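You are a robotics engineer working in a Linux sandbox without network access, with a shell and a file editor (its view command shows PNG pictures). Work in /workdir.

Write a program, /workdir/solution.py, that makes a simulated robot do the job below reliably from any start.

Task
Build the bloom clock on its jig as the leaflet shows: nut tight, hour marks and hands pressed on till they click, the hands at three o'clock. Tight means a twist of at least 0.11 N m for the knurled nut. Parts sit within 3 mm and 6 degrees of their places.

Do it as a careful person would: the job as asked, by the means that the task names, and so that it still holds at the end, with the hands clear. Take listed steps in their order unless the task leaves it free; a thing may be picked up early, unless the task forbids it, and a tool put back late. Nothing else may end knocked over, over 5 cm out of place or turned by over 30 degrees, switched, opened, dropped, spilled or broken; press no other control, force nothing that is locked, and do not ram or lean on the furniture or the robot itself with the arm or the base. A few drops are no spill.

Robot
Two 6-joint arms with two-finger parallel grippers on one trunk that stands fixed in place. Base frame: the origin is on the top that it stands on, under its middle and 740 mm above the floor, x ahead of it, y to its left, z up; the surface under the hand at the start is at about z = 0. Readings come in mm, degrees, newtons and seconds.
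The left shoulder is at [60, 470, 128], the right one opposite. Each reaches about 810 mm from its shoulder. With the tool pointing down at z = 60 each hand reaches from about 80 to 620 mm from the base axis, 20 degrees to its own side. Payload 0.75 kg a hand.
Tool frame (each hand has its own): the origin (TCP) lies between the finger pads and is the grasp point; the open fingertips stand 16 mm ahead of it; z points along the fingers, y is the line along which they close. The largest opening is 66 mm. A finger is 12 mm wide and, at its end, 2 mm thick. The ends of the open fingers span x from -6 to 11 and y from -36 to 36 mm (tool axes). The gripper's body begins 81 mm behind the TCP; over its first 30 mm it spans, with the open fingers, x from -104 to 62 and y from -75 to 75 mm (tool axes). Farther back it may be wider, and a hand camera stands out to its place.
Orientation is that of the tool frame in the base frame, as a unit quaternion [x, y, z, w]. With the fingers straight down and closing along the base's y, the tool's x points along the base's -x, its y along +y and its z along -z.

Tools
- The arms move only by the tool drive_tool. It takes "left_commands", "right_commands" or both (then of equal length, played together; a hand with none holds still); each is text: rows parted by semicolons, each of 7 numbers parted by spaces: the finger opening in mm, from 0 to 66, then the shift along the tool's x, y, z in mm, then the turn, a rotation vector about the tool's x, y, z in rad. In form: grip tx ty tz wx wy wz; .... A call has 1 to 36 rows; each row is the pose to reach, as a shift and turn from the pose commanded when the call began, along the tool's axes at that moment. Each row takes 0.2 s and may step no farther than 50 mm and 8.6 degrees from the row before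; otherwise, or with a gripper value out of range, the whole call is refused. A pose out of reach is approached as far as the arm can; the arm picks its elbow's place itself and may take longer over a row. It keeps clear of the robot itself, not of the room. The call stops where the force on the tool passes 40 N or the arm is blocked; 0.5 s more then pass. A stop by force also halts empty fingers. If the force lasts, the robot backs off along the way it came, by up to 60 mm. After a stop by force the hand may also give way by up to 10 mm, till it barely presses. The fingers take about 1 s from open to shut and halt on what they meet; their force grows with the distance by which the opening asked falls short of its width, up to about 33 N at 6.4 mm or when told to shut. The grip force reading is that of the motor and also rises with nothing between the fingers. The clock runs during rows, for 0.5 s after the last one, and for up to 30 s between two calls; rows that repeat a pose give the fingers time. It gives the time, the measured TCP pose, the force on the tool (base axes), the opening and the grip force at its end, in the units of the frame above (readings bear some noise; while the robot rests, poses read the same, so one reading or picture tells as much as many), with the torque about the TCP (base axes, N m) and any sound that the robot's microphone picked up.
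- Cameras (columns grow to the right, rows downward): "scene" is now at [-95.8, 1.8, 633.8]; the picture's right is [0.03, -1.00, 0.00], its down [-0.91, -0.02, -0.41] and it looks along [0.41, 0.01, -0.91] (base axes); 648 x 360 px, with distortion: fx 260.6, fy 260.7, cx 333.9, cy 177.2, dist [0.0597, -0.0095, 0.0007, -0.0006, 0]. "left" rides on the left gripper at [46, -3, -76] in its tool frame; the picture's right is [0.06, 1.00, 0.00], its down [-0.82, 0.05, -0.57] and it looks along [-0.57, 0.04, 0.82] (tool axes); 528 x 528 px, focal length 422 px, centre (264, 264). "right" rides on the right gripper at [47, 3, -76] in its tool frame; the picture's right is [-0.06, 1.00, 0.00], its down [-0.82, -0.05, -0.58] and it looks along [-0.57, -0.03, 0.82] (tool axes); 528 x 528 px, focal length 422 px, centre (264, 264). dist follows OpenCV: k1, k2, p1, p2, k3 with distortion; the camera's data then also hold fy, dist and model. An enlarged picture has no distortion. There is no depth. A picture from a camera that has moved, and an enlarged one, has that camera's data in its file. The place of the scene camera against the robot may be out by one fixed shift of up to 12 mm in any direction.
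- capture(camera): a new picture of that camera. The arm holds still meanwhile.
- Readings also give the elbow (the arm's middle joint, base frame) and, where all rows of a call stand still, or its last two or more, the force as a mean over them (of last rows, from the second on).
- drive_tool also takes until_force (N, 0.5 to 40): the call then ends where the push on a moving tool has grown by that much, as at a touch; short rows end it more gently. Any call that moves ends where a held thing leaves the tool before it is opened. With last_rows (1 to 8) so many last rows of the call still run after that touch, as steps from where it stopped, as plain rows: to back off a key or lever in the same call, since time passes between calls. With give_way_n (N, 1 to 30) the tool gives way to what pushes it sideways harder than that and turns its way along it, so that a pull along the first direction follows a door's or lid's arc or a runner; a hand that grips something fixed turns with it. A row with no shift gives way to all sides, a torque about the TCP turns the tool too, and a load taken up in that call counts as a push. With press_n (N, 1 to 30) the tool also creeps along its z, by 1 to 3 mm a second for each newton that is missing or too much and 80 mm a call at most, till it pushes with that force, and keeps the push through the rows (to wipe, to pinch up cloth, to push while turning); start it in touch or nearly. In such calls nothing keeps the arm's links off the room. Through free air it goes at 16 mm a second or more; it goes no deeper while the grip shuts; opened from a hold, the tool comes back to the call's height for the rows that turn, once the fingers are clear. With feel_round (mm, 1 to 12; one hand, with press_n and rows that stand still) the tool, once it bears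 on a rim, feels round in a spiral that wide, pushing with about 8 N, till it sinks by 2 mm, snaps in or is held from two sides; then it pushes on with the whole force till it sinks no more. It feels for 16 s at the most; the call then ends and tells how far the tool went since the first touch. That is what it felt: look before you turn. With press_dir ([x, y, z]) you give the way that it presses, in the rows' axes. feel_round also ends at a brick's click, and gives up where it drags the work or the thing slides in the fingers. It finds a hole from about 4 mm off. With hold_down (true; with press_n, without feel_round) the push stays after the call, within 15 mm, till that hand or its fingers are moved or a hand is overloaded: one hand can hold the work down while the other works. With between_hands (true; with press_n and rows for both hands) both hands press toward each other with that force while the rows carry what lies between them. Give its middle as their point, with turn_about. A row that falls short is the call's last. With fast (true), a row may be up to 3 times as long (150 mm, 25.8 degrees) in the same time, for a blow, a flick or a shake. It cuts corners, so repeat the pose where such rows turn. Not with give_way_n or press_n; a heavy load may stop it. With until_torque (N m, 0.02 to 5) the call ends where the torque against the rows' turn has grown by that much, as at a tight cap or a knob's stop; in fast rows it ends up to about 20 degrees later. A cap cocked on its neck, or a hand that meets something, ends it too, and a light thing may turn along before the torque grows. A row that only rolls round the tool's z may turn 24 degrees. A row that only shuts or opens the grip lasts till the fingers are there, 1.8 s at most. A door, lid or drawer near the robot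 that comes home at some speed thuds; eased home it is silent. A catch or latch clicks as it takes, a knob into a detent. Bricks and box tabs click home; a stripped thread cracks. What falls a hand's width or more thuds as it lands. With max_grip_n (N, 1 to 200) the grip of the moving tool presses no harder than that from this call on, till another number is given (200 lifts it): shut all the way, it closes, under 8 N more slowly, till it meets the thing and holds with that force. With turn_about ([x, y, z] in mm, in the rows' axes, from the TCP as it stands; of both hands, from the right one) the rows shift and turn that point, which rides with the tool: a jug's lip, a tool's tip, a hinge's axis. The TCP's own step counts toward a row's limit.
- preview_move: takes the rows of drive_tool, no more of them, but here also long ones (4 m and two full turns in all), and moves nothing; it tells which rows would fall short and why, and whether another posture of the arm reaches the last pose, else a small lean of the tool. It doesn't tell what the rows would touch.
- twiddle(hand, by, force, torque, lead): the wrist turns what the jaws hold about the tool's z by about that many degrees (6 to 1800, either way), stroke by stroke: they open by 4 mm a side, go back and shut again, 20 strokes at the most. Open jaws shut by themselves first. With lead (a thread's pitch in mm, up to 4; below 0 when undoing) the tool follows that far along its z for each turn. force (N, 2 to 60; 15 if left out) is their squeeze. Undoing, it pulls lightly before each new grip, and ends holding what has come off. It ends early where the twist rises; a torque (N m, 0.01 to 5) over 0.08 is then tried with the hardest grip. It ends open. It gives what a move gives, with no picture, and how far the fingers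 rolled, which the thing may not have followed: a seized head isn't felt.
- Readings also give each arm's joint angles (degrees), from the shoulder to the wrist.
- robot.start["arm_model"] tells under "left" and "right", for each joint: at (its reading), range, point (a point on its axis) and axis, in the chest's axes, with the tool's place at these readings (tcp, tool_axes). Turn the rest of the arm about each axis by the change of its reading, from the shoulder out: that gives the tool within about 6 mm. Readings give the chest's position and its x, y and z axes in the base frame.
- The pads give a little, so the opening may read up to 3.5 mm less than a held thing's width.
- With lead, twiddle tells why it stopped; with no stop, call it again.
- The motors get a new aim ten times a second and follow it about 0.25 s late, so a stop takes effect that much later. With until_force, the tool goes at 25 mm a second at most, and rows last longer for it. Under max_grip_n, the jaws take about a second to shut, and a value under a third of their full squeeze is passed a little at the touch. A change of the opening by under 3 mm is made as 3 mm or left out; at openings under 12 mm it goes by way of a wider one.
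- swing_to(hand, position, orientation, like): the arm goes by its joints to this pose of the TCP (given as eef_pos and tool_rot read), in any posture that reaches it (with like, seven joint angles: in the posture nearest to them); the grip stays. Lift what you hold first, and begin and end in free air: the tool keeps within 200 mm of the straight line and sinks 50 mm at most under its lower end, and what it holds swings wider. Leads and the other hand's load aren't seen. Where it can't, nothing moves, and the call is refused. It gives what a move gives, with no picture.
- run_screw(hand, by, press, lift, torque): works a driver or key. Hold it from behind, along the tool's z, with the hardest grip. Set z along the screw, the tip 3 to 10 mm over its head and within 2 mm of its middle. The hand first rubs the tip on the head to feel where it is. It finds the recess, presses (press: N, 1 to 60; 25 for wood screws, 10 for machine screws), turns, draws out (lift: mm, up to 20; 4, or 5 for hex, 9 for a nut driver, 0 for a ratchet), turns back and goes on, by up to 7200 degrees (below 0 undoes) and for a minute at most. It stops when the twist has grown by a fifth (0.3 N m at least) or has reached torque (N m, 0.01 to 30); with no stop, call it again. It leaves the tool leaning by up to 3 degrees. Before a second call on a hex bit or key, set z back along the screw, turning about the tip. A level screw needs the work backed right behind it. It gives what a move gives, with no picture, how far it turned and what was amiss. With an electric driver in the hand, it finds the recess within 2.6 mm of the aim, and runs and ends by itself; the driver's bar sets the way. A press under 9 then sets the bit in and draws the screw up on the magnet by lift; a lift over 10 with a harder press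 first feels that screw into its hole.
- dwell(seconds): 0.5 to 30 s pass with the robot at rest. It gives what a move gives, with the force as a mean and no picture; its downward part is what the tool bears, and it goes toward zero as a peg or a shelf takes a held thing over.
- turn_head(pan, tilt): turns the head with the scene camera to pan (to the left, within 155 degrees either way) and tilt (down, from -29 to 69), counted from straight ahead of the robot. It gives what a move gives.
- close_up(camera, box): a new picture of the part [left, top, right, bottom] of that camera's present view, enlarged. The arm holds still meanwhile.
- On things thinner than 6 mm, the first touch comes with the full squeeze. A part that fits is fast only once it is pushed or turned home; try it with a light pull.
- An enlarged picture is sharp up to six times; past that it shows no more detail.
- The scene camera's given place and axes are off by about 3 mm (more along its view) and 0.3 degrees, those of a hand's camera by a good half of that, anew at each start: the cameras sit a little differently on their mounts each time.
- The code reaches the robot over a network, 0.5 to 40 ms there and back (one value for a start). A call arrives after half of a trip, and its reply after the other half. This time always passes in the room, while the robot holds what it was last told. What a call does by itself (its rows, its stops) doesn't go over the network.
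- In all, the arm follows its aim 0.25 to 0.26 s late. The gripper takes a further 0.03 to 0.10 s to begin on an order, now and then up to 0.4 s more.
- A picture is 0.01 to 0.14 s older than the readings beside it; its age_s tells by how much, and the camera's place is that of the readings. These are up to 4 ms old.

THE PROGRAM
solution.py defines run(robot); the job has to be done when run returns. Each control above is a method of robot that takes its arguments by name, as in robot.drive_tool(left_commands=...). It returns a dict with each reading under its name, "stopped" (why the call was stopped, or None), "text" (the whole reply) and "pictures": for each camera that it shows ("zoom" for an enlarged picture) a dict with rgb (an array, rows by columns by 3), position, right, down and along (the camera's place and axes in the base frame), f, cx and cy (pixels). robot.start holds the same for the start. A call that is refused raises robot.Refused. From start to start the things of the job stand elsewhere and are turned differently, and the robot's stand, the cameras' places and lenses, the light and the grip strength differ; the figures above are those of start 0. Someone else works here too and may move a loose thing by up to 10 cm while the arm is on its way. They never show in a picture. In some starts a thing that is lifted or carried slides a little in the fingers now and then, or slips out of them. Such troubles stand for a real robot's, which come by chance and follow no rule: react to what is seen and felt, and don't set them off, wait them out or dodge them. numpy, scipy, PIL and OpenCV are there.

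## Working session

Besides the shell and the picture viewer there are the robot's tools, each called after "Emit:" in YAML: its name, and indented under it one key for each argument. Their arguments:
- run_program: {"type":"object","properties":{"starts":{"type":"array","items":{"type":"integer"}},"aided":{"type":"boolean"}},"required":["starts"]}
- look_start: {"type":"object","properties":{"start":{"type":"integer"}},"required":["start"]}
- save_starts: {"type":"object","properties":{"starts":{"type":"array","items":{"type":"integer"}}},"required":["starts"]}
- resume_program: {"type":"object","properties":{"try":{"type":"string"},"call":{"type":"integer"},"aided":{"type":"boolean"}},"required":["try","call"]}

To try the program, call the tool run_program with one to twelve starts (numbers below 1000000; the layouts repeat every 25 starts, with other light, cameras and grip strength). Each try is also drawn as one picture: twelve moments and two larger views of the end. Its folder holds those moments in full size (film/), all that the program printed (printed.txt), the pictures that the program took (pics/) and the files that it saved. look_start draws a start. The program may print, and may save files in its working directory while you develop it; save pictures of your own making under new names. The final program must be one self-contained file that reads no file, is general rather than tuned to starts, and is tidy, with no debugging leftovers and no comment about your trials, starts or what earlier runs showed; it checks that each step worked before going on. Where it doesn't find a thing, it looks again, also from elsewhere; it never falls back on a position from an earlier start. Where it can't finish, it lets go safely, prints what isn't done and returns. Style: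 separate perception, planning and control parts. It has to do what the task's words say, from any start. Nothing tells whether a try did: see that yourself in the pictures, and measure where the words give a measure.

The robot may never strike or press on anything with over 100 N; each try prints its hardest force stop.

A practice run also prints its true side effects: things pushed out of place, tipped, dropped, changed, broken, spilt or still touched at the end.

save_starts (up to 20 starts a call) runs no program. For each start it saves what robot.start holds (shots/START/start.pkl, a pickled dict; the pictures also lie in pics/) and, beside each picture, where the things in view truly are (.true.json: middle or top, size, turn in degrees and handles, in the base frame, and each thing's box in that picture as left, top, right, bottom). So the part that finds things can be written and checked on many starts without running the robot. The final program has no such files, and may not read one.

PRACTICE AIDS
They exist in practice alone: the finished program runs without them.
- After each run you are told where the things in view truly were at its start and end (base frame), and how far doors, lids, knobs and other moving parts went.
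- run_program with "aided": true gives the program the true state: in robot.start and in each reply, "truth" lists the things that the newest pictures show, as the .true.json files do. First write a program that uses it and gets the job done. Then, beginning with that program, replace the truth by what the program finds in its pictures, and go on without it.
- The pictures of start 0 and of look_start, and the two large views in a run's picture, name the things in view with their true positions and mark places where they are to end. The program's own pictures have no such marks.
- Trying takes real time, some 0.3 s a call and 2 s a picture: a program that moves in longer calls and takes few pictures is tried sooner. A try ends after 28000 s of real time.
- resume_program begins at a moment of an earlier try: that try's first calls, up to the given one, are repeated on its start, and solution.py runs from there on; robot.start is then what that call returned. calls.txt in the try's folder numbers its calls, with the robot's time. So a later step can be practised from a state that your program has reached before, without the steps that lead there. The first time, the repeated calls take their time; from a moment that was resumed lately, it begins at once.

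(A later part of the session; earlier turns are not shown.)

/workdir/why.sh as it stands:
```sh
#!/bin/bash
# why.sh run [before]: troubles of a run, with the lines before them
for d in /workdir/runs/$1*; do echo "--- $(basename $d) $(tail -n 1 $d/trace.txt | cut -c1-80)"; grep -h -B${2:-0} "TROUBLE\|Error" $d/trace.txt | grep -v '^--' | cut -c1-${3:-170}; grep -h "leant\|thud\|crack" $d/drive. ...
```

Emit:
run_program:
  starts: [50,52,55,58,59,60,61,62,63,76,78,80]

```text
start 50: the program ran to its end; ended at 1236 s after 1033 calls; force stops 0; side effects: none; picture: runs/047_start50/film.png
truly, at the start (base frame, mm): clock movement middle [197.0, -165.0, 25.0], turned 7.0 degrees; rubber washer middle [353.0, -357.0, 23.0], turned -90.0 degrees; painted clock face middle [250.0, 177.0, 48.0], turned -124.0 degrees; knurled nut middle [252.0, -284.0, 5.0], turned -14.0 degrees; large hour mark middle [427.0, -141.0, 7.0], turned -92.0 degrees; small hour mark middle [310.0, -161.0, 7.0], turned 172.0 degrees; small hour mark middle [233.0, -239.0, 7.0], turned -153.0 degrees; large hour mark middle [454.0, -228.0, 7.0], turned -1.0 degrees; small hour mark middle [317.0, -283.0, 14.0], turned -90.0 degrees; small hour mark middle [269.0, -338.0, 7.0], turned -66.0 degrees; large hour mark middle [494.0, -352.0, 7.0], turned 22.0 degrees; small hour mark middle [272.0, -184.0, 7.0], turned 124.0 degrees; small hour mark middle [353.0, -247.0, 14.0], turned -90.0 degrees; large hour mark middle [389.0, -319.0, 14.0], turned -90.0 degrees; small hour mark middle [353.0, -283.0, 14.0], turned -90.0 degrees; small hour mark middle [466.0, -282.0, 7.0], turned -144.0 degrees
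truly, at the end (base frame, mm): painted clock face middle [309.0, -60.0, 62.0], turned -91.0 degrees; knurled nut middle [308.0, -60.0, 69.0], turned -7.0 degrees; large hour mark middle [310.0, 14.0, 67.0], turned -107.0 degrees; small hour mark middle [347.0, 4.0, 67.0], turned 27.0 degrees; small hour mark middle [273.0, 5.0, 68.0], turned 142.0 degrees; large hour mark middle [383.0, -61.0, 67.0], turned 29.0 degrees; small hour mark middle [345.0, -124.0, 67.0], turned -61.0 degrees; small hour mark middle [245.0, -22.0, 67.0], turned -38.0 degrees; large hour mark middle [235.0, -59.0, 67.0], turned 112.0 degrees; small hour mark middle [373.0, -24.0, 67.0], turned 63.0 degrees; small hour mark middle [244.0, -96.0, 67.0], turned -76.0 degrees; large hour mark middle [308.0, -134.0, 67.0], turned -60.0 degrees; small hour mark middle [271.0, -123.0, 67.0], turned -60.0 degrees; small hour mark middle [372.0, -98.0, 67.0], turned -146.0 degrees; hour hand middle [308.0, -80.0, 79.0], turned -90.0 degrees; minute hand middle [338.0, -61.0, 87.0], turned -91.0 degrees
done

start 52: the program ran to its end; ended at 1309 s after 1081 calls; force stops 0; side effects: none; picture: runs/047_start52/film.png
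truly, at the start (base frame, mm): clock movement middle [414.0, 36.0, 25.0], turned -70.0 degrees; rubber washer middle [353.0, -357.0, 23.0], turned -90.0 degrees; painted clock face middle [304.0, 209.0, 48.0], turned -69.0 degrees; knurled nut middle [92.0, -225.0, 5.0], turned -154.0 degrees; large hour mark middle [406.0, -166.0, 7.0], turned 31.0 degrees; small hour mark middle [180.0, -190.0, 7.0], turned -84.0 degrees; small hour mark middle [317.0, -247.0, 14.0], turned -90.0 degrees; large hour mark middle [389.0, -247.0, 14.0], turned -90.0 degrees; small hour mark middle [153.0, -310.0, 7.0], turned 129.0 degrees; small hour mark middle [180.0, -375.0, 7.0], turned -74.0 degrees; large hour mark middle [389.0, -283.0, 14.0], turned -90.0 degrees; small hour mark middle [245.0, -208.0, 7.0], turned -110.0 degrees; small hour mark middle [268.0, -261.0, 7.0], turned -171.0 degrees; large hour mark middle [459.0, -382.0, 7.0], turned -31.0 degrees; small hour mark middle [353.0, -283.0, 14.0], turned -90.0 degrees; small hour mark middle [285.0, -294.0, 6.0], turned -92.0 degrees
truly, at the end (base frame, mm): clock movement middle [307.0, -61.0, 65.0], turned 0.0 degrees; painted clock face middle [308.0, -60.0, 62.0], turned -90.0 degrees; knurled nut middle [307.0, -61.0, 69.0], turned -173.0 degrees; large hour mark middle [308.0, 14.0, 67.0], turned 46.0 degrees; small hour mark middle [372.0, -97.0, 67.0], turned -85.0 degrees; small hour mark middle [244.0, -97.0, 67.0], turned -52.0 degrees; large hour mark middle [234.0, -60.0, 67.0], turned -46.0 degrees; small hour mark middle [244.0, -23.0, 67.0], turned 55.0 degrees; small hour mark middle [372.0, -23.0, 67.0], turned 179.0 degrees; large hour mark middle [308.0, -134.0, 67.0], turned -75.0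 degrees; small hour mark middle [271.0, 4.0, 67.0], turned -48.0 degrees; small hour mark middle [345.0, 4.0, 67.0], turned -41.0 degrees; large hour mark middle [382.0, -60.0, 67.0], turned 44.0 degrees; small hour mark middle [271.0, -124.0, 67.0], turned -60.0 degrees; small hour mark middle [345.0, -124.0, 67.0], turned -101.0 degrees; hour hand middle [307.0, -81.0, 79.0], turned -90.0 degrees
done

start 55: the program ran to its end; ended at 1138 s after 999 calls; force stops 0; side effects: none; picture: runs/047_start55/film.png
truly, at the start (base frame, mm): clock movement middle [207.0, -222.0, 25.0], turned 57.0 degrees; rubber washer middle [353.0, -357.0, 23.0], turned -90.0 degrees; painted clock face middle [336.0, 132.0, 48.0], turned -79.0 degrees; knurled nut middle [216.0, -328.0, 5.0], turned -103.0 degrees; large hour mark middle [390.0, -183.0, 8.0], turned 37.0 degrees; small hour mark middle [317.0, -211.0, 14.0], turned -90.0 degrees; small hour mark middle [240.0, -150.0, 7.0], turned 121.0 degrees; large hour mark middle [389.0, -247.0, 14.0], turned -90.0 degrees; small hour mark middle [167.0, -307.0, 7.0], turned 114.0 degrees; small hour mark middle [317.0, -319.0, 14.0], turned -90.0 degrees; large hour mark middle [440.0, -235.0, 7.0], turned -5.0 degrees; small hour mark middle [162.0, -136.0, 7.0], turned 15.0 degrees; large hour mark middle [437.0, -327.0, 7.0], turned -46.0 degrees; small hour mark middle [353.0, -283.0, 14.0], turned -90.0 degrees; small hour mark middle [353.0, -319.0, 14.0], turned -90.0 degrees; hour hand middle [18.0, -290.0, 4.0], turned -149.0 degrees
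truly, at the end (base frame, mm): painted clock face middle [308.0, -61.0, 62.0], turned -89.0 degrees; knurled nut middle [308.0, -61.0, 69.0], turned -92.0 degrees; large hour mark middle [306.0, 13.0, 67.0], turned -26.0 degrees; small hour mark middle [243.0, -25.0, 67.0], turned -75.0 degrees; small hour mark middle [371.0, -23.0, 67.0], turned 135.0 degrees; large hour mark middle [234.0, -62.0, 67.0], turned -59.0 degrees; small hour mark middle [345.0, -124.0, 67.0], turned 101.0 degrees; small hour mark middle [372.0, -97.0, 67.0], turned -74.0 degrees; large hour mark middle [382.0, -60.0, 67.0], turned 12.0 degrees; small hour mark middle [344.0, 4.0, 67.0], turned 102.0 degrees; small hour mark middle [270.0, 3.0, 67.0], turned 61.0 degrees; large hour mark middle [309.0, -135.0, 67.0], turned 0.0 degrees; small hour mark middle [272.0, -126.0, 67.0], turned -59.0 degrees; small hour mark middle [244.0, -99.0, 67.0], turned -59.0 degrees; hour hand middle [308.0, -81.0, 79.0], turned -90.0 degrees; minute hand middle [338.0, -60.0, 87.0], turned -90.0 degrees
done

start 58: the program ran to its end; ended at 1296 s after 1048 calls; force stops 0; side effects: none; picture: runs/047_start58/film.png
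truly, at the start (base frame, mm): clock movement middle [143.0, -185.0, 25.0], turned -144.0 degrees; rubber washer middle [353.0, -357.0, 23.0], turned -90.0 degrees; painted clock face middle [267.0, 205.0, 48.0], turned -125.0 degrees; knurled nut middle [152.0, -262.0, 5.0], turned 68.0 degrees; large hour mark middle [377.0, -161.0, 7.0], turned 170.0 degrees; small hour mark middle [130.0, -91.0, 7.0], turned 121.0 degrees; small hour mark middle [215.0, -178.0, 7.0], turned -140.0 degrees; large hour mark middle [389.0, -247.0, 14.0], turned -90.0 degrees; small hour mark middle [284.0, -307.0, 6.0], turned 89.0 degrees; large hour mark middle [389.0, -283.0, 14.0], turned -90.0 degrees; small hour mark middle [200.0, -119.0, 7.0], turned 111.0 degrees; small hour mark middle [353.0, -247.0, 14.0], turned -90.0 degrees; large hour mark middle [389.0, -319.0, 14.0], turned -90.0 degrees; small hour mark middle [240.0, -270.0, 7.0], turned -121.0 degrees; small hour mark middle [353.0, -319.0, 14.0], turned -90.0 degrees; hour hand middle [252.0, -392.0, 4.0], turned -105.0 degrees
truly, at the end (base frame, mm): painted clock face middle [309.0, -59.0, 62.0], turned -90.0 degrees; knurled nut middle [309.0, -59.0, 69.0], turned 63.0 degrees; large hour mark middle [309.0, 15.0, 67.0], turned 124.0 degrees; small hour mark middle [373.0, -23.0, 67.0], turned 135.0 degrees; small hour mark middle [245.0, -22.0, 67.0], turned -123.0 degrees; large hour mark middle [308.0, -133.0, 67.0], turned -75.0 degrees; small hour mark middle [346.0, 5.0, 67.0], turned -169.0 degrees; small hour mark middle [373.0, -97.0, 67.0], turned -6.0 degrees; large hour mark middle [235.0, -59.0, 67.0], turned -60.0 degrees; small hour mark middle [272.0, 5.0, 67.0], turned 142.0 degrees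; small hour mark middle [271.0, -123.0, 67.0], turned -60.0 degrees; large hour mark middle [383.0, -60.0, 67.0], turned -30.0 degrees; small hour mark middle [345.0, -124.0, 67.0], turned -121.0 degrees; small hour mark middle [244.0, -96.0, 67.0], turned -60.0 degrees; hour hand middle [308.0, -79.0, 79.0], turned -91.0 degrees; minute hand middle [338.0, -60.0, 87.0], turned -91.0 degrees
done

start 59: the program ran to its end; ended at 1200 s after 1017 calls; force stops 0; side effects: none; picture: runs/047_start59/film.png
truly, at the start (base frame, mm): clock movement middle [134.0, -60.0, 25.0], turned 35.0 degrees; rubber washer middle [353.0, -357.0, 23.0], turned -90.0 degrees; painted clock face middle [315.0, 171.0, 48.0], turned -77.0 degrees; knurled nut middle [135.0, -235.0, 5.0], turned -95.0 degrees; large hour mark middle [258.0, -182.0, 7.0], turned -128.0 degrees; small hour mark middle [152.0, -139.0, 7.0], turned 19.0 degrees; small hour mark middle [359.0, -154.0, 7.0], turned -152.0 degrees; large hour mark middle [515.0, -250.0, 7.0], turned 154.0 degrees; small hour mark middle [317.0, -283.0, 14.0], turned -90.0 degrees; small hour mark middle [317.0, -319.0, 14.0], turned -90.0 degrees; large hour mark middle [465.0, -245.0, 7.0], turned -47.0 degrees; small hour mark middle [353.0, -211.0, 14.0], turned -90.0 degrees; large hour mark middle [448.0, -317.0, 7.0], turned -161.0 degrees; small hour mark middle [353.0, -283.0, 14.0], turned -90.0 degrees; small hour mark middle [353.0, -319.0, 14.0], turned -90.0 degrees; hour hand middle [213.0, -356.0, 4.0], turned -68.0 degrees
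truly, at the end (base frame, mm): painted clock face middle [308.0, -60.0, 62.0], turned -90.0 degrees; knurled nut middle [309.0, -59.0, 69.0], turned -118.0 degrees; large hour mark middle [234.0, -60.0, 67.0], turned -129.0 degrees; small hour mark middle [372.0, -97.0, 67.0], turned -11.0 degrees; small hour mark middle [372.0, -23.0, 67.0], turned 76.0 degrees; large hour mark middle [309.0, 14.0, 67.0], turned 168.0 degrees; small hour mark middle [244.0, -97.0, 67.0], turned -59.0 degrees; small hour mark middle [244.0, -23.0, 67.0], turned -60.0 degrees; large hour mark middle [382.0, -60.0, 67.0], turned -32.0 degrees; small hour mark middle [271.0, 4.0, 67.0], turned -46.0 degrees; small hour mark middle [345.0, 4.0, 67.0], turned 155.0 degrees; large hour mark middle [308.0, -134.0, 67.0], turned -114.0 degrees; small hour mark middle [271.0, -124.0, 67.0], turned -60.0 degrees; small hour mark middle [345.0, -124.0, 67.0], turned -75.0 degrees; hour hand middle [309.0, -79.0, 79.0], turned -90.0 degrees; minute hand middle [338.0, -60.0, 87.0], turned -91.0 degrees
done

start 60: the program ran to its end; ended at 1335 s after 1122 calls; force stops 0; side effects: none; picture: runs/047_start60/film.png
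truly, at the start (base frame, mm): clock movement middle [177.0, -248.0, 25.0], turned -34.0 degrees; rubber washer middle [403.0, -407.0, 23.0], turned -90.0 degrees; painted clock face middle [298.0, 102.0, 48.0], turned -93.0 degrees; knurled nut middle [264.0, -261.0, 5.0], turned -115.0 degrees; large hour mark middle [514.0, -82.0, 7.0], turned -7.0 degrees; small hour mark middle [312.0, -261.0, 7.0], turned 135.0 degrees; small hour mark middle [367.0, -297.0, 14.0], turned -90.0 degrees; large hour mark middle [524.0, -205.0, 7.0], turned -98.0 degrees; small hour mark middle [367.0, -333.0, 14.0], turned -90.0 degrees; small hour mark middle [367.0, -369.0, 14.0], turned -90.0 degrees; large hour mark middle [529.0, -284.0, 7.0], turned -140.0 degrees; small hour mark middle [485.0, -258.0, 7.0], turned -11.0 degrees; large hour mark middle [439.0, -369.0, 14.0], turned -90.0 degrees; small hour mark middle [403.0, -333.0, 14.0], turned -90.0 degrees; small hour mark middle [300.0, -215.0, 7.0], turned 19.0 degrees; hour hand middle [235.0, -350.0, 4.0], turned 81.0 degrees
truly, at the end (base frame, mm): painted clock face middle [358.0, -111.0, 62.0], turned -90.0 degrees; knurled nut middle [359.0, -110.0, 69.0], turned -123.0 degrees; large hour mark middle [359.0, -37.0, 67.0], turned 5.0 degrees; small hour mark middle [422.0, -148.0, 67.0], turned 133.0 degrees; small hour mark middle [395.0, -175.0, 67.0], turned -77.0 degrees; large hour mark middle [432.0, -111.0, 67.0], turned -82.0 degrees; small hour mark middle [294.0, -147.0, 67.0], turned -63.0 degrees; small hour mark middle [321.0, -175.0, 67.0], turned -63.0 degrees; large hour mark middle [284.0, -110.0, 67.0], turned -93.0 degrees; small hour mark middle [396.0, -47.0, 67.0], turned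 96.0 degrees; small hour mark middle [322.0, -47.0, 67.0], turned 145.0 degrees; large hour mark middle [358.0, -185.0, 67.0], turned -60.0 degrees; small hour mark middle [294.0, -73.0, 67.0], turned -48.0 degrees; small hour mark middle [423.0, -74.0, 67.0], turned -13.0 degrees; hour hand middle [359.0, -130.0, 79.0], turned -90.0 degrees; minute hand middle [388.0, -110.0, 87.0], turned -90.0 degrees
done

start 61: the program ran to its end; ended at 1217 s after 1075 calls; force stops 0; side effects: none; picture: runs/047_start61/film.png
truly, at the start (base frame, mm): clock movement middle [124.0, -144.0, 25.0], turned -80.0 degrees; rubber washer middle [403.0, -407.0, 23.0], turned -90.0 degrees; painted clock face middle [347.0, 73.0, 48.0], turned -56.0 degrees; knurled nut middle [276.0, -393.0, 5.0], turned -155.0 degrees; large hour mark middle [439.0, -261.0, 14.0], turned -90.0 degrees; small hour mark middle [367.0, -261.0, 14.0], turned -90.0 degrees; small hour mark middle [367.0, -297.0, 14.0], turned -90.0 degrees; large hour mark middle [439.0, -297.0, 14.0], turned -90.0 degrees; small hour mark middle [367.0, -333.0, 14.0], turned -90.0 degrees; large hour mark middle [484.0, -354.0, 7.0], turned 129.0 degrees; small hour mark middle [403.0, -297.0, 14.0], turned -90.0 degrees; large hour mark middle [342.0, -520.0, 7.0], turned -109.0 degrees; small hour mark middle [312.0, -349.0, 7.0], turned 35.0 degrees; hour hand middle [143.0, -323.0, 4.0], turned 159.0 degrees; minute hand middle [228.0, -467.0, 4.0], turned -174.0 degrees; oak frame strip middle [358.0, 465.0, 11.0], turned 0.0 degrees
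truly, at the end (base frame, mm): painted clock face middle [357.0, -110.0, 62.0], turned -91.0 degrees; knurled nut middle [358.0, -110.0, 69.0], turned -128.0 degrees; large hour mark middle [358.0, -36.0, 67.0], turned -63.0 degrees; small hour mark middle [420.0, -148.0, 67.0], turned -76.0 degrees; small hour mark middle [292.0, -146.0, 67.0], turned -61.0 degrees; large hour mark middle [283.0, -109.0, 67.0], turned -76.0 degrees; small hour mark middle [393.0, -175.0, 67.0], turned -76.0 degrees; small hour mark middle [422.0, -74.0, 67.0], turned -102.0 degrees; large hour mark middle [356.0, -184.0, 67.0], turned 157.0 degrees; small hour mark middle [395.0, -47.0, 67.0], turned 147.0 degrees; small hour mark middle [293.0, -72.0, 67.0], turned -64.0 degrees; large hour mark middle [431.0, -112.0, 67.0], turned 10.0 degrees; small hour mark middle [321.0, -46.0, 67.0], turned 161.0 degrees; small hour mark middle [319.0, -174.0, 67.0], turned 50.0 degrees; hour hand middle [357.0, -130.0, 79.0], turned -91.0 degrees; minute hand middle [387.0, -111.0, 87.0], turned -91.0 degrees
done

start 62: the program ran to its end; ended at 1148 s after 987 calls; force stops 0; side effects: none; picture: runs/047_start62/film.png
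truly, at the start (base frame, mm): clock movement middle [103.0, -259.0, 25.0], turned 46.0 degrees; rubber washer middle [399.0, -366.0, 23.0], turned -91.0 degrees; painted clock face middle [342.0, 206.0, 48.0], turned -110.0 degrees; knurled nut middle [268.0, -253.0, 5.0], turned 82.0 degrees; large hour mark middle [454.0, -110.0, 7.0], turned 42.0 degrees; small hour mark middle [316.0, -203.0, 7.0], turned 13.0 degrees; small hour mark middle [365.0, -255.0, 14.0], turned -91.0 degrees; large hour mark middle [443.0, -166.0, 7.0], turned -73.0 degrees; small hour mark middle [364.0, -291.0, 14.0], turned -91.0 degrees; small hour mark middle [363.0, -327.0, 14.0], turned -91.0 degrees; large hour mark middle [506.0, -234.0, 7.0], turned 28.0 degrees; small hour mark middle [402.0, -220.0, 14.0], turned -91.0 degrees; small hour mark middle [401.0, -256.0, 14.0], turned -91.0 degrees; large hour mark middle [538.0, -318.0, 7.0], turned -58.0 degrees; small hour mark middle [484.0, -327.0, 7.0], turned -56.0 degrees; small hour mark middle [399.0, -328.0, 14.0], turned -91.0 degrees
truly, at the end (base frame, mm): painted clock face middle [358.0, -60.0, 62.0], turned -90.0 degrees; knurled nut middle [359.0, -60.0, 69.0], turned 92.0 degrees; large hour mark middle [357.0, -134.0, 67.0], turned -62.0 degrees; small hour mark middle [395.0, 4.0, 67.0], turned -34.0 degrees; small hour mark middle [422.0, -97.0, 67.0], turned -122.0 degrees; large hour mark middle [358.0, 14.0, 67.0], turned -88.0 degrees; small hour mark middle [294.0, -22.0, 67.0], turned -18.0 degrees; small hour mark middle [320.0, -124.0, 67.0], turned -62.0 degrees; large hour mark middle [432.0, -60.0, 67.0], turned 73.0 degrees; small hour mark middle [422.0, -23.0, 67.0], turned -17.0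 degrees; small hour mark middle [394.0, -124.0, 67.0], turned -77.0 degrees; large hour mark middle [284.0, -59.0, 67.0], turned -14.0 degrees; small hour mark middle [321.0, 5.0, 67.0], turned -16.0 degrees; small hour mark middle [293.0, -96.0, 67.0], turned -62.0 degrees; hour hand middle [358.0, -80.0, 79.0], turned -90.0 degrees; minute hand middle [388.0, -60.0, 87.0], turned -90.0 degrees
done

start 63: the program ran to its end; ended at 1300 s after 1085 calls; force stops 0; side effects: none; picture: runs/047_start63/film.png
truly, at the start (base frame, mm): clock movement middle [135.0, -83.0, 25.0], turned -109.0 degrees; rubber washer middle [377.0, -395.0, 23.0], turned -101.0 degrees; painted clock face middle [371.0, 110.0, 48.0], turned -67.0 degrees; knurled nut middle [260.0, -186.0, 5.0], turned -86.0 degrees; large hour mark middle [398.0, -152.0, 8.0], turned -24.0 degrees; small hour mark middle [370.0, -245.0, 14.0], turned -101.0 degrees; small hour mark middle [363.0, -280.0, 14.0], turned -101.0 degrees; large hour mark middle [518.0, -133.0, 7.0], turned 21.0 degrees; small hour mark middle [356.0, -315.0, 14.0], turned -101.0 degrees; small hour mark middle [349.0, -351.0, 14.0], turned -101.0 degrees; large hour mark middle [532.0, -195.0, 7.0], turned -24.0 degrees; large hour mark middle [420.0, -365.0, 14.0], turned -101.0 degrees; small hour mark middle [384.0, -358.0, 14.0], turned -101.0 degrees; hour hand middle [219.0, -278.0, 4.0], turned 101.0 degrees; minute hand middle [216.0, -466.0, 4.0], turned 155.0 degrees; oak frame strip middle [362.0, 463.0, 11.0], turned -179.0 degrees
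truly, at the end (base frame, mm): painted clock face middle [358.0, -60.0, 62.0], turned -91.0 degrees; knurled nut middle [358.0, -60.0, 69.0], turned -90.0 degrees; large hour mark middle [359.0, 14.0, 67.0], turned 92.0 degrees; small hour mark middle [319.0, -123.0, 67.0], turned -71.0 degrees; small hour mark middle [295.0, -21.0, 67.0], turned -29.0 degrees; large hour mark middle [432.0, -62.0, 67.0], turned 34.0 degrees; small hour mark middle [423.0, -24.0, 67.0], turned -148.0 degrees; small hour mark middle [322.0, 5.0, 67.0], turned -13.0 degrees; large hour mark middle [356.0, -134.0, 67.0], turned -10.0 degrees; small hour mark middle [396.0, 3.0, 67.0], turned 145.0 degrees; small hour mark middle [393.0, -125.0, 67.0], turned 47.0 degrees; large hour mark middle [284.0, -58.0, 67.0], turned -58.0 degrees; small hour mark middle [293.0, -95.0, 67.0], turned -150.0 degrees; small hour mark middle [421.0, -98.0, 67.0], turned -34.0 degrees; hour hand middle [358.0, -80.0, 79.0], turned -91.0 degrees; minute hand middle [387.0, -61.0, 87.0], turned -91.0 degrees
done

start 76: the program ran to its end; ended at 1195 s after 1002 calls; force stops 0; side effects: none; picture: runs/047_start76/film.png
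truly, at the start (base frame, mm): clock movement middle [36.0, -197.0, 25.0], turned -160.0 degrees; rubber washer middle [353.0, -357.0, 23.0], turned -90.0 degrees; painted clock face middle [205.0, 142.0, 48.0], turned -56.0 degrees; knurled nut middle [173.0, -243.0, 5.0], turned 27.0 degrees; large hour mark middle [447.0, -119.0, 7.0], turned -62.0 degrees; small hour mark middle [262.0, -184.0, 7.0], turned -146.0 degrees; small hour mark middle [317.0, -247.0, 14.0], turned -90.0 degrees; large hour mark middle [445.0, -179.0, 7.0], turned -120.0 degrees; small hour mark middle [317.0, -283.0, 14.0], turned -90.0 degrees; small hour mark middle [317.0, -319.0, 14.0], turned -90.0 degrees; large hour mark middle [460.0, -295.0, 7.0], turned 121.0 degrees; small hour mark middle [465.0, -82.0, 7.0], turned -26.0 degrees; small hour mark middle [455.0, -257.0, 7.0], turned 30.0 degrees; large hour mark middle [562.0, -337.0, 7.0], turned -180.0 degrees; small hour mark middle [353.0, -283.0, 14.0], turned -90.0 degrees; small hour mark middle [463.0, -350.0, 7.0], turned 152.0 degrees
truly, at the end (base frame, mm): painted clock face middle [307.0, -60.0, 62.0], turned -90.0 degrees; knurled nut middle [308.0, -60.0, 69.0], turned 16.0 degrees; large hour mark middle [381.0, -60.0, 67.0], turned -61.0 degrees; small hour mark middle [270.0, 3.0, 67.0], turned 164.0 degrees; small hour mark middle [344.0, -124.0, 67.0], turned -91.0 degrees; large hour mark middle [307.0, 14.0, 67.0], turned -90.0 degrees; small hour mark middle [243.0, -98.0, 67.0], turned -62.0 degrees; small hour mark middle [371.0, -97.0, 67.0], turned -76.0 degrees; large hour mark middle [233.0, -61.0, 67.0], turned 151.0 degrees; small hour mark middle [344.0, 4.0, 67.0], turned -20.0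 degrees; small hour mark middle [371.0, -23.0, 67.0], turned 57.0 degrees; large hour mark middle [307.0, -134.0, 67.0], turned -19.0 degrees; small hour mark middle [270.0, -125.0, 67.0], turned -61.0 degrees; small hour mark middle [243.0, -24.0, 67.0], turned -149.0 degrees; hour hand middle [308.0, -80.0, 79.0], turned -90.0 degrees; minute hand middle [337.0, -61.0, 87.0], turned -90.0 degrees
done

start 78: the program ran to its end; ended at 1164 s after 999 calls; force stops 0; side effects: none; picture: runs/047_start78/film.png
truly, at the start (base frame, mm): clock movement middle [188.0, -145.0, 25.0], turned -64.0 degrees; rubber washer middle [403.0, -357.0, 23.0], turned -90.0 degrees; painted clock face middle [311.0, 136.0, 48.0], turned -78.0 degrees; knurled nut middle [170.0, -266.0, 5.0], turned 155.0 degrees; large hour mark middle [484.0, -268.0, 7.0], turned -4.0 degrees; small hour mark middle [466.0, -161.0, 7.0], turned 65.0 degrees; small hour mark middle [367.0, -247.0, 14.0], turned -90.0 degrees; large hour mark middle [439.0, -247.0, 14.0], turned -90.0 degrees; small hour mark middle [242.0, -225.0, 7.0], turned -179.0 degrees; small hour mark middle [289.0, -257.0, 7.0], turned -180.0 degrees; large hour mark middle [485.0, -361.0, 7.0], turned 96.0 degrees; small hour mark middle [403.0, -247.0, 14.0], turned -90.0 degrees; large hour mark middle [439.0, -319.0, 14.0], turned -90.0 degrees; small hour mark middle [320.0, -194.0, 7.0], turned 43.0 degrees; small hour mark middle [403.0, -319.0, 14.0], turned -90.0 degrees; hour hand middle [211.0, -318.0, 4.0], turned -35.0 degrees
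truly, at the end (base frame, mm): painted clock face middle [358.0, -59.0, 62.0], turned -89.0 degrees; knurled nut middle [358.0, -60.0, 69.0], turned 149.0 degrees; large hour mark middle [357.0, 15.0, 67.0], turned 72.0 degrees; small hour mark middle [394.0, 6.0, 67.0], turned 65.0 degrees; small hour mark middle [322.0, -123.0, 67.0], turned -59.0 degrees; large hour mark middle [359.0, -133.0, 67.0], turned -74.0 degrees; small hour mark middle [422.0, -95.0, 67.0], turned 107.0 degrees; small hour mark middle [293.0, -23.0, 67.0], turned -164.0 degrees; large hour mark middle [432.0, -58.0, 67.0], turned 70.0 degrees; small hour mark middle [320.0, 5.0, 67.0], turned -107.0 degrees; small hour mark middle [294.0, -97.0, 67.0], turned -60.0 degrees; large hour mark middle [284.0, -60.0, 67.0], turned -45.0 degrees; small hour mark middle [421.0, -21.0, 67.0], turned -12.0 degrees; small hour mark middle [396.0, -122.0, 67.0], turned -74.0 degrees; hour hand middle [358.0, -80.0, 79.0], turned -90.0 degrees; minute hand middle [387.0, -60.0, 87.0], turned -91.0 degrees
done

start 80: the program ran to its end; ended at 1412 s after 1159 calls; force stops 0; side effects: none; picture: runs/047_start80/film.png
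truly, at the start (base frame, mm): clock movement middle [207.0, -222.0, 25.0], turned 57.0 degrees; rubber washer middle [353.0, -357.0, 23.0], turned -90.0 degrees; painted clock face middle [336.0, 132.0, 48.0], turned -79.0 degrees; knurled nut middle [216.0, -328.0, 5.0], turned -103.0 degrees; large hour mark middle [390.0, -183.0, 8.0], turned 37.0 degrees; small hour mark middle [317.0, -211.0, 14.0], turned -90.0 degrees; large hour mark middle [389.0, -247.0, 14.0], turned -90.0 degrees; small hour mark middle [317.0, -319.0, 14.0], turned -90.0 degrees; large hour mark middle [440.0, -235.0, 7.0], turned -5.0 degrees; large hour mark middle [437.0, -327.0, 7.0], turned -46.0 degrees; small hour mark middle [353.0, -283.0, 14.0], turned -90.0 degrees; small hour mark middle [353.0, -319.0, 14.0], turned -90.0 degrees; hour hand middle [18.0, -290.0, 4.0], turned -149.0 degrees; minute hand middle [293.0, -467.0, 4.0], turned 100.0 degrees; oak frame strip middle [312.0, 463.0, 11.0], turned -179.0 degrees; oak frame strip middle [308.0, 515.0, 11.0], turned 0.0 degrees
truly, at the end (base frame, mm): painted clock face middle [308.0, -61.0, 62.0], turned -89.0 degrees; knurled nut middle [308.0, -60.0, 69.0], turned -96.0 degrees; large hour mark middle [307.0, 13.0, 67.0], turned 61.0 degrees; small hour mark middle [243.0, -25.0, 67.0], turned -60.0 degrees; small hour mark middle [270.0, 3.0, 67.0], turned 136.0 degrees; large hour mark middle [234.0, -62.0, 67.0], turned -45.0 degrees; small hour mark middle [346.0, -125.0, 67.0], turned 100.0 degrees; small hour mark middle [372.0, -97.0, 67.0], turned -75.0 degrees; large hour mark middle [382.0, -60.0, 67.0], turned 11.0 degrees; small hour mark middle [344.0, 4.0, 67.0], turned -2.0 degrees; small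 hour mark middle [371.0, -23.0, 67.0], turned 60.0 degrees; large hour mark middle [309.0, -135.0, 67.0], turned 1.0 degrees; small hour mark middle [244.0, -99.0, 67.0], turned -60.0 degrees; small hour mark middle [272.0, -125.0, 67.0], turned -60.0 degrees; hour hand middle [307.0, -80.0, 79.0], turned -91.0 degrees; minute hand middle [337.0, -61.0, 87.0], turned -91.0 degrees
done
```

```bash
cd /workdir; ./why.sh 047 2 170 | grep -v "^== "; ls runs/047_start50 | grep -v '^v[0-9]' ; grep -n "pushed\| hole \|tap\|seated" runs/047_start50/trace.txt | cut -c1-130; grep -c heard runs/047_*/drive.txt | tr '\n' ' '
```

```text
--- 047_start50 == checkpoint looking the clock over call 1033 t=1235.6
--- 047_start52 == checkpoint looking the clock over call 1081 t=1309.3
189 t=902 examine small mark [ 157.64 -312.58    0.  ] tilt 0.0 [(0.86, 'sm', 0), (0.68, 'sm', 180), (0.49, 'sm', 41), (0.48, 'sm', 45), ('free', 0.86, 0.69, (9.2))] d=[-
190 t=905 hover NONE small mark [ 157.64 -312.58    0.  ] [(0.49, 'sm', 0)] lean=10.23 pitch=10.0
191 t=905 TROUBLE why=the small mark is no longer where it was
193 t=915 examine small mark [ 157.68 -312.4     0.  ] tilt 0.0 [(0.86, 'sm', 0), (0.66, 'sm', 180), (0.54, 'sm', 37), (0.36, 'sm', 44), ('free', 0.86, 0.67, (9.8))] d=[-
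194 t=918 hover NONE small mark [ 157.68 -312.4     0.  ] [(0.49, 'sm', 0)] lean=10.38 pitch=10.0
195 t=918 TROUBLE why=the small mark is no longer where it was
--- 047_start55 == checkpoint looking the clock over call 999 t=1138.0
--- 047_start58 == checkpoint looking the clock over call 1048 t=1295.7
--- 047_start59 == checkpoint looking the clock over call 1017 t=1200.0
--- 047_start60 == checkpoint looking the clock over call 1122 t=1335.5
--- 047_start61 == checkpoint looking the clock over call 1075 t=1216.7
--- 047_start62 == checkpoint looking the clock over call 987 t=1147.9
--- 047_start63 == checkpoint looking the clock over call 1085 t=1299.8
--- 047_start76 == checkpoint looking the clock over call 1002 t=1194.6
  2 t=149 examine movement [  40.31 -197.96    0.  ] tilt 0.0 [(0.98, 'mo', 0), (0.98, 'mo', 0), (0.98, 'mo', 0), (0.99, 'mo', 0), ('free', 0.99, 0.98, (-0.3))] d=[-3.38 
  3 t=154 hover NONE movement [  40.31 -197.96    0.  ] [(0.0, 'mo', 0)] lean=0.08 pitch=0.0
  4 t=154 TROUBLE why=the movement is no longer where it was
--- 047_start78 == checkpoint looking the clock over call 999 t=1164.0
 93 t=605 examine large mark [ 485.23 -361.12    0.  ] tilt 0.0 [(0.92, 'la', 0), (0.52, 'la', 180), (0.0, 'la', 90), (0.0, 'la', 95), ('free', 0.92, 0.92, (-0.4))] d=[-0
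 94 t=608 hover NONE large mark [ 485.23 -361.12    0.  ] [(0.0, 'la', 0)] lean=0.16 pitch=0.0
 95 t=608 TROUBLE why=the large mark is no longer where it was
--- 047_start80 == checkpoint looking the clock over call 1159 t=1411.8
 17 t=227 search at=[ 330. -520.] n=0.0
 18 t=230 search at=[ 480. -520.] n=0.0
 19 t=230 TROUBLE why=no movement can be taken
calls.txt
drive.txt
film
film.png
pics
printed.txt
solution.py
tau.txt
trace.txt
92: 83 t=594 hole hour=3.0 d=[ 0.14 -0.06  0.  ] pitch=0.46
96: 87 t=603 pushed off=[-0.57 -0.35 -0.05] clicks=1.0
105: 95 t=632 hole hour=6.0 d=[-0.04 -0.1  -0.01] pitch=0.05
109: 99 t=644 pushed off=[-0.01 -0.29 -0.29] clicks=1.0
118:107 t=674 hole hour=0.0 d=[-0.14 -0.2  -0.03] pitch=10.45
123:112 t=687 pushed off=[-0.05 -0.8  -0.19] clicks=1.0
132:120 t=720 hole hour=9.0 d=[ 0.3  -0.16  0.01] pitch=18.06
136:124 t=731 pushed off=[ 0.06 -0.26 -0.11] clicks=1.0
145:132 t=759 hole hour=4.0 d=[-0.49  0.17 -0.01] pitch=0.6
150:137 t=776 pushed off=[ 0.59 -0.43  0.02] clicks=1.0
159:145 t=806 hole hour=5.0 d=[ 0.37 -0.26  0.  ] pitch=0.29
163:149 t=812 pushed off=[ 0.16 -0.59 -0.15] clicks=1.0
172:157 t=839 hole hour=2.0 d=[0.94 0.46 0.06] pitch=1.33
177:162 t=853 pushed off=[0.54 0.38 0.18] clicks=1.0
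186:170 t=880 hole hour=1.0 d=[0.99 1.53 0.11] pitch=0.09
192:176 t=900 pushed off=[ 0.14 -0.22 -0.87] clicks=1.0
201:184 t=926 hole hour=7.0 d=[-0.71 -1.57 -0.09] pitch=0.1
205:188 t=939 pushed off=[0.15 0.59 0.  ] clicks=1.0
214:196 t=970 hole hour=8.0 d=[-1.07 -0.73 -0.12] pitch=10.12
219:201 t=986 pushed off=[ 0.01  0.17 -1.32] clicks=1.0
228:209 t=1018 hole hour=11.0 d=[-0.76  1.3   0.11] pitch=18.4
232:213 t=1031 pushed off=[ 0.11  0.08 -0.8 ] clicks=1.0
249:229 t=1124 hole hour=10.0 d=[-0.94  0.38  0.45] pitch=54.28
254:234 t=1134 pushed off=[ 0.01  0.31 -1.32] clicks=1.0
271:250 t=1184 pushed off=[ 0.62 -0.14 -1.06] clicks=1.0
286:264 t=1224 pushed off=[ 0.21 -0.09 -0.47] clicks=1.0
runs/047_start50/drive.txt:15 runs/047_start52/drive.txt:14 runs/047_start55/drive.txt:14 runs/047_start58/drive.txt:14 runs/047_start59/drive.txt:14 runs/047_start60/drive.txt:14 runs/047_start61/drive.txt:14 runs/047_start62/drive.txt:14 runs/047_start63/drive.txt:14 runs/047_start76/drive.txt:14 runs/047_start78/drive.txt:14 runs/047_start80/drive.txt:14 
```

```bash
cd /workdir; grep heard runs/047_start50/drive.txt | cut -c1-220
```

```text
603.0 r n=9 [ 309.93 -126.6    83.07] q=[54.2 18.3 92.9 -0.9 69.5 -4. ] F=[-2.8 -4.4  4.2] op=17.5 gf=26.4  ['heard: snap']
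643.9 r n=9 [236.91 -50.91  83.17] q=[67.2 23.8 84.3 -0.9 72.7 -6.6] F=[1.4 2.1 7.2] op=17.5 gf=26.0  ['heard: snap']
687.0 r n=9 [384.83 -57.04  83.44] q=[51.4 30.6 73.3  0.9 66.4 -7.6] F=[-3.7 -3.4  3.9] op=17.5 gf=25.9  ['heard: snap']
731.3 r n=9 [311.71  17.41  84.09] q=[63.5 30.1 75.5 -3.4 56.7  5.6] F=[-1.5 -2.4  4.6] op=17.5 gf=25.6  ['heard: snap']
776.0 r n=9 [ 273.3  -115.91   82.06] q=[59.3 15.8 97.  -1.3 66.9  0.7] F=[-4.8 -7.4  1.2] op=11.6 gf=25.8  ['heard: snap']
811.7 r n=9 [247.6  -88.42  83.12] q=[64.  18.4 92.9 -0.9 69.4  5.8] F=[0.8 1.5 7.7] op=11.6 gf=26.1  ['heard: snap']
852.6 r n=9 [ 349.05 -116.12   82.39] q=[51.2 23.2 85.1 -1.3 70.8 -7.2] F=[-4.6 -6.3  3. ] op=11.6 gf=26.0  ['heard: snap']
899.5 r n=9 [377.26 -90.17  81.27] q=[50.2 31.3 72.  -0.6 76.8  6.7] F=[-0.3 -1.3  7. ] op=11.6 gf=25.8  ['heard: snap']
939.0 r n=9 [248.1  -15.08  82.23] q=[67.5 30.4 73.5 -0.6 75.8  9. ] F=[-0.1  0.6  6.1] op=11.6 gf=26.0  ['heard: snap']
986.3 r n=9 [274.24  10.17  82.12] q=[66.7 30.7 73.6 -2.9 65.9  9.5] F=[-1.4 -5.   5.9] op=11.6 gf=25.7  ['heard: snap']
987.0 r n=1 [274.22  10.65  82.73] q=[66.8 30.7 73.5 -3.  65.9  9.5] F=[-0.7 -4.5 -2.1] op=11.6 gf=25.8  ['heard: pop']
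1030.9 r n=9 [374.19 -19.3   84.09] q=[54.7 30.3 75.   0.8 56.9 -4.1] F=[-6.  -9.7  0.4] op=11.6 gf=26.1  ['heard: snap']
1133.7 r n=9 [352.22   0.24  82.13] q=[  41.6   36.9   78.5   59.7   65.5 -104.5] F=[-6.8 -5.9  4.1] op=11.6 gf=25.5  ['heard: snap']
1183.9 r n=9 [309.37 -56.45  94.16] q=[ 62.5  18.9  91.5 -11.3  55.2  38.4] F=[-2.2 -3.4  5.5] op=12.9 gf=26.2  ['heard: snap']
1224.5 r n=9 [308.43 -49.59 101.68] q=[ 62.4  35.8  61.2  -7.7  91.8 -42.2] F=[-3.2 -3.7  6. ] op=12.9 gf=26.4  ['heard: snap']
```

```bash
cd /workdir; wc -l src/*; cat final.sh; cat build.sh; ls runs | tail -30
```

```text
    16 src/a_head.py
    88 src/b_dims.py
   195 src/c_geometry.py
   196 src/d_view.py
   123 src/d_zedges.py
    98 src/e_face.py
   150 src/f_survey.py
   296 src/g_close.py
    71 src/j_calibration.py
   170 src/k_bench.py
   206 src/l_plan.py
   198 src/l_transfer.py
    44 src/l_zface.py
   222 src/m_arm.py
    57 src/n_cameras.py
   136 src/p_rig.py
   260 src/q_hand.py
    93 src/r_pair.py
   318 src/s_job.py
    37 src/t_run.py
  2974 total
#!/bin/bash
# the final file: src without the development lines
cat src/*.py | grep -v '^ *\(trace(\|LOG\|shares = \[round\|shares.append\|checkpoint(\)' > solution.py; python3 -m py_compile solution.py
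#!/bin/bash
# build.sh [extra.py]: src/*.py (+ an experiment) -> solution.py
cd /workdir; cat src/*.py $@ > solution.py; python3 -m py_compile solution.py
044_start16
044_start17
044_start18
044_start19
045_start3
045_start7
046_start26
046_start28
046_start29
046_start30
046_start31
046_start32
046_start39
046_start40
046_start41
046_start42
046_start43
046_start44
047_start50
047_start52
047_start55
047_start58
047_start59
047_start60
047_start61
047_start62
047_start63
047_start76
047_start78
047_start80
```

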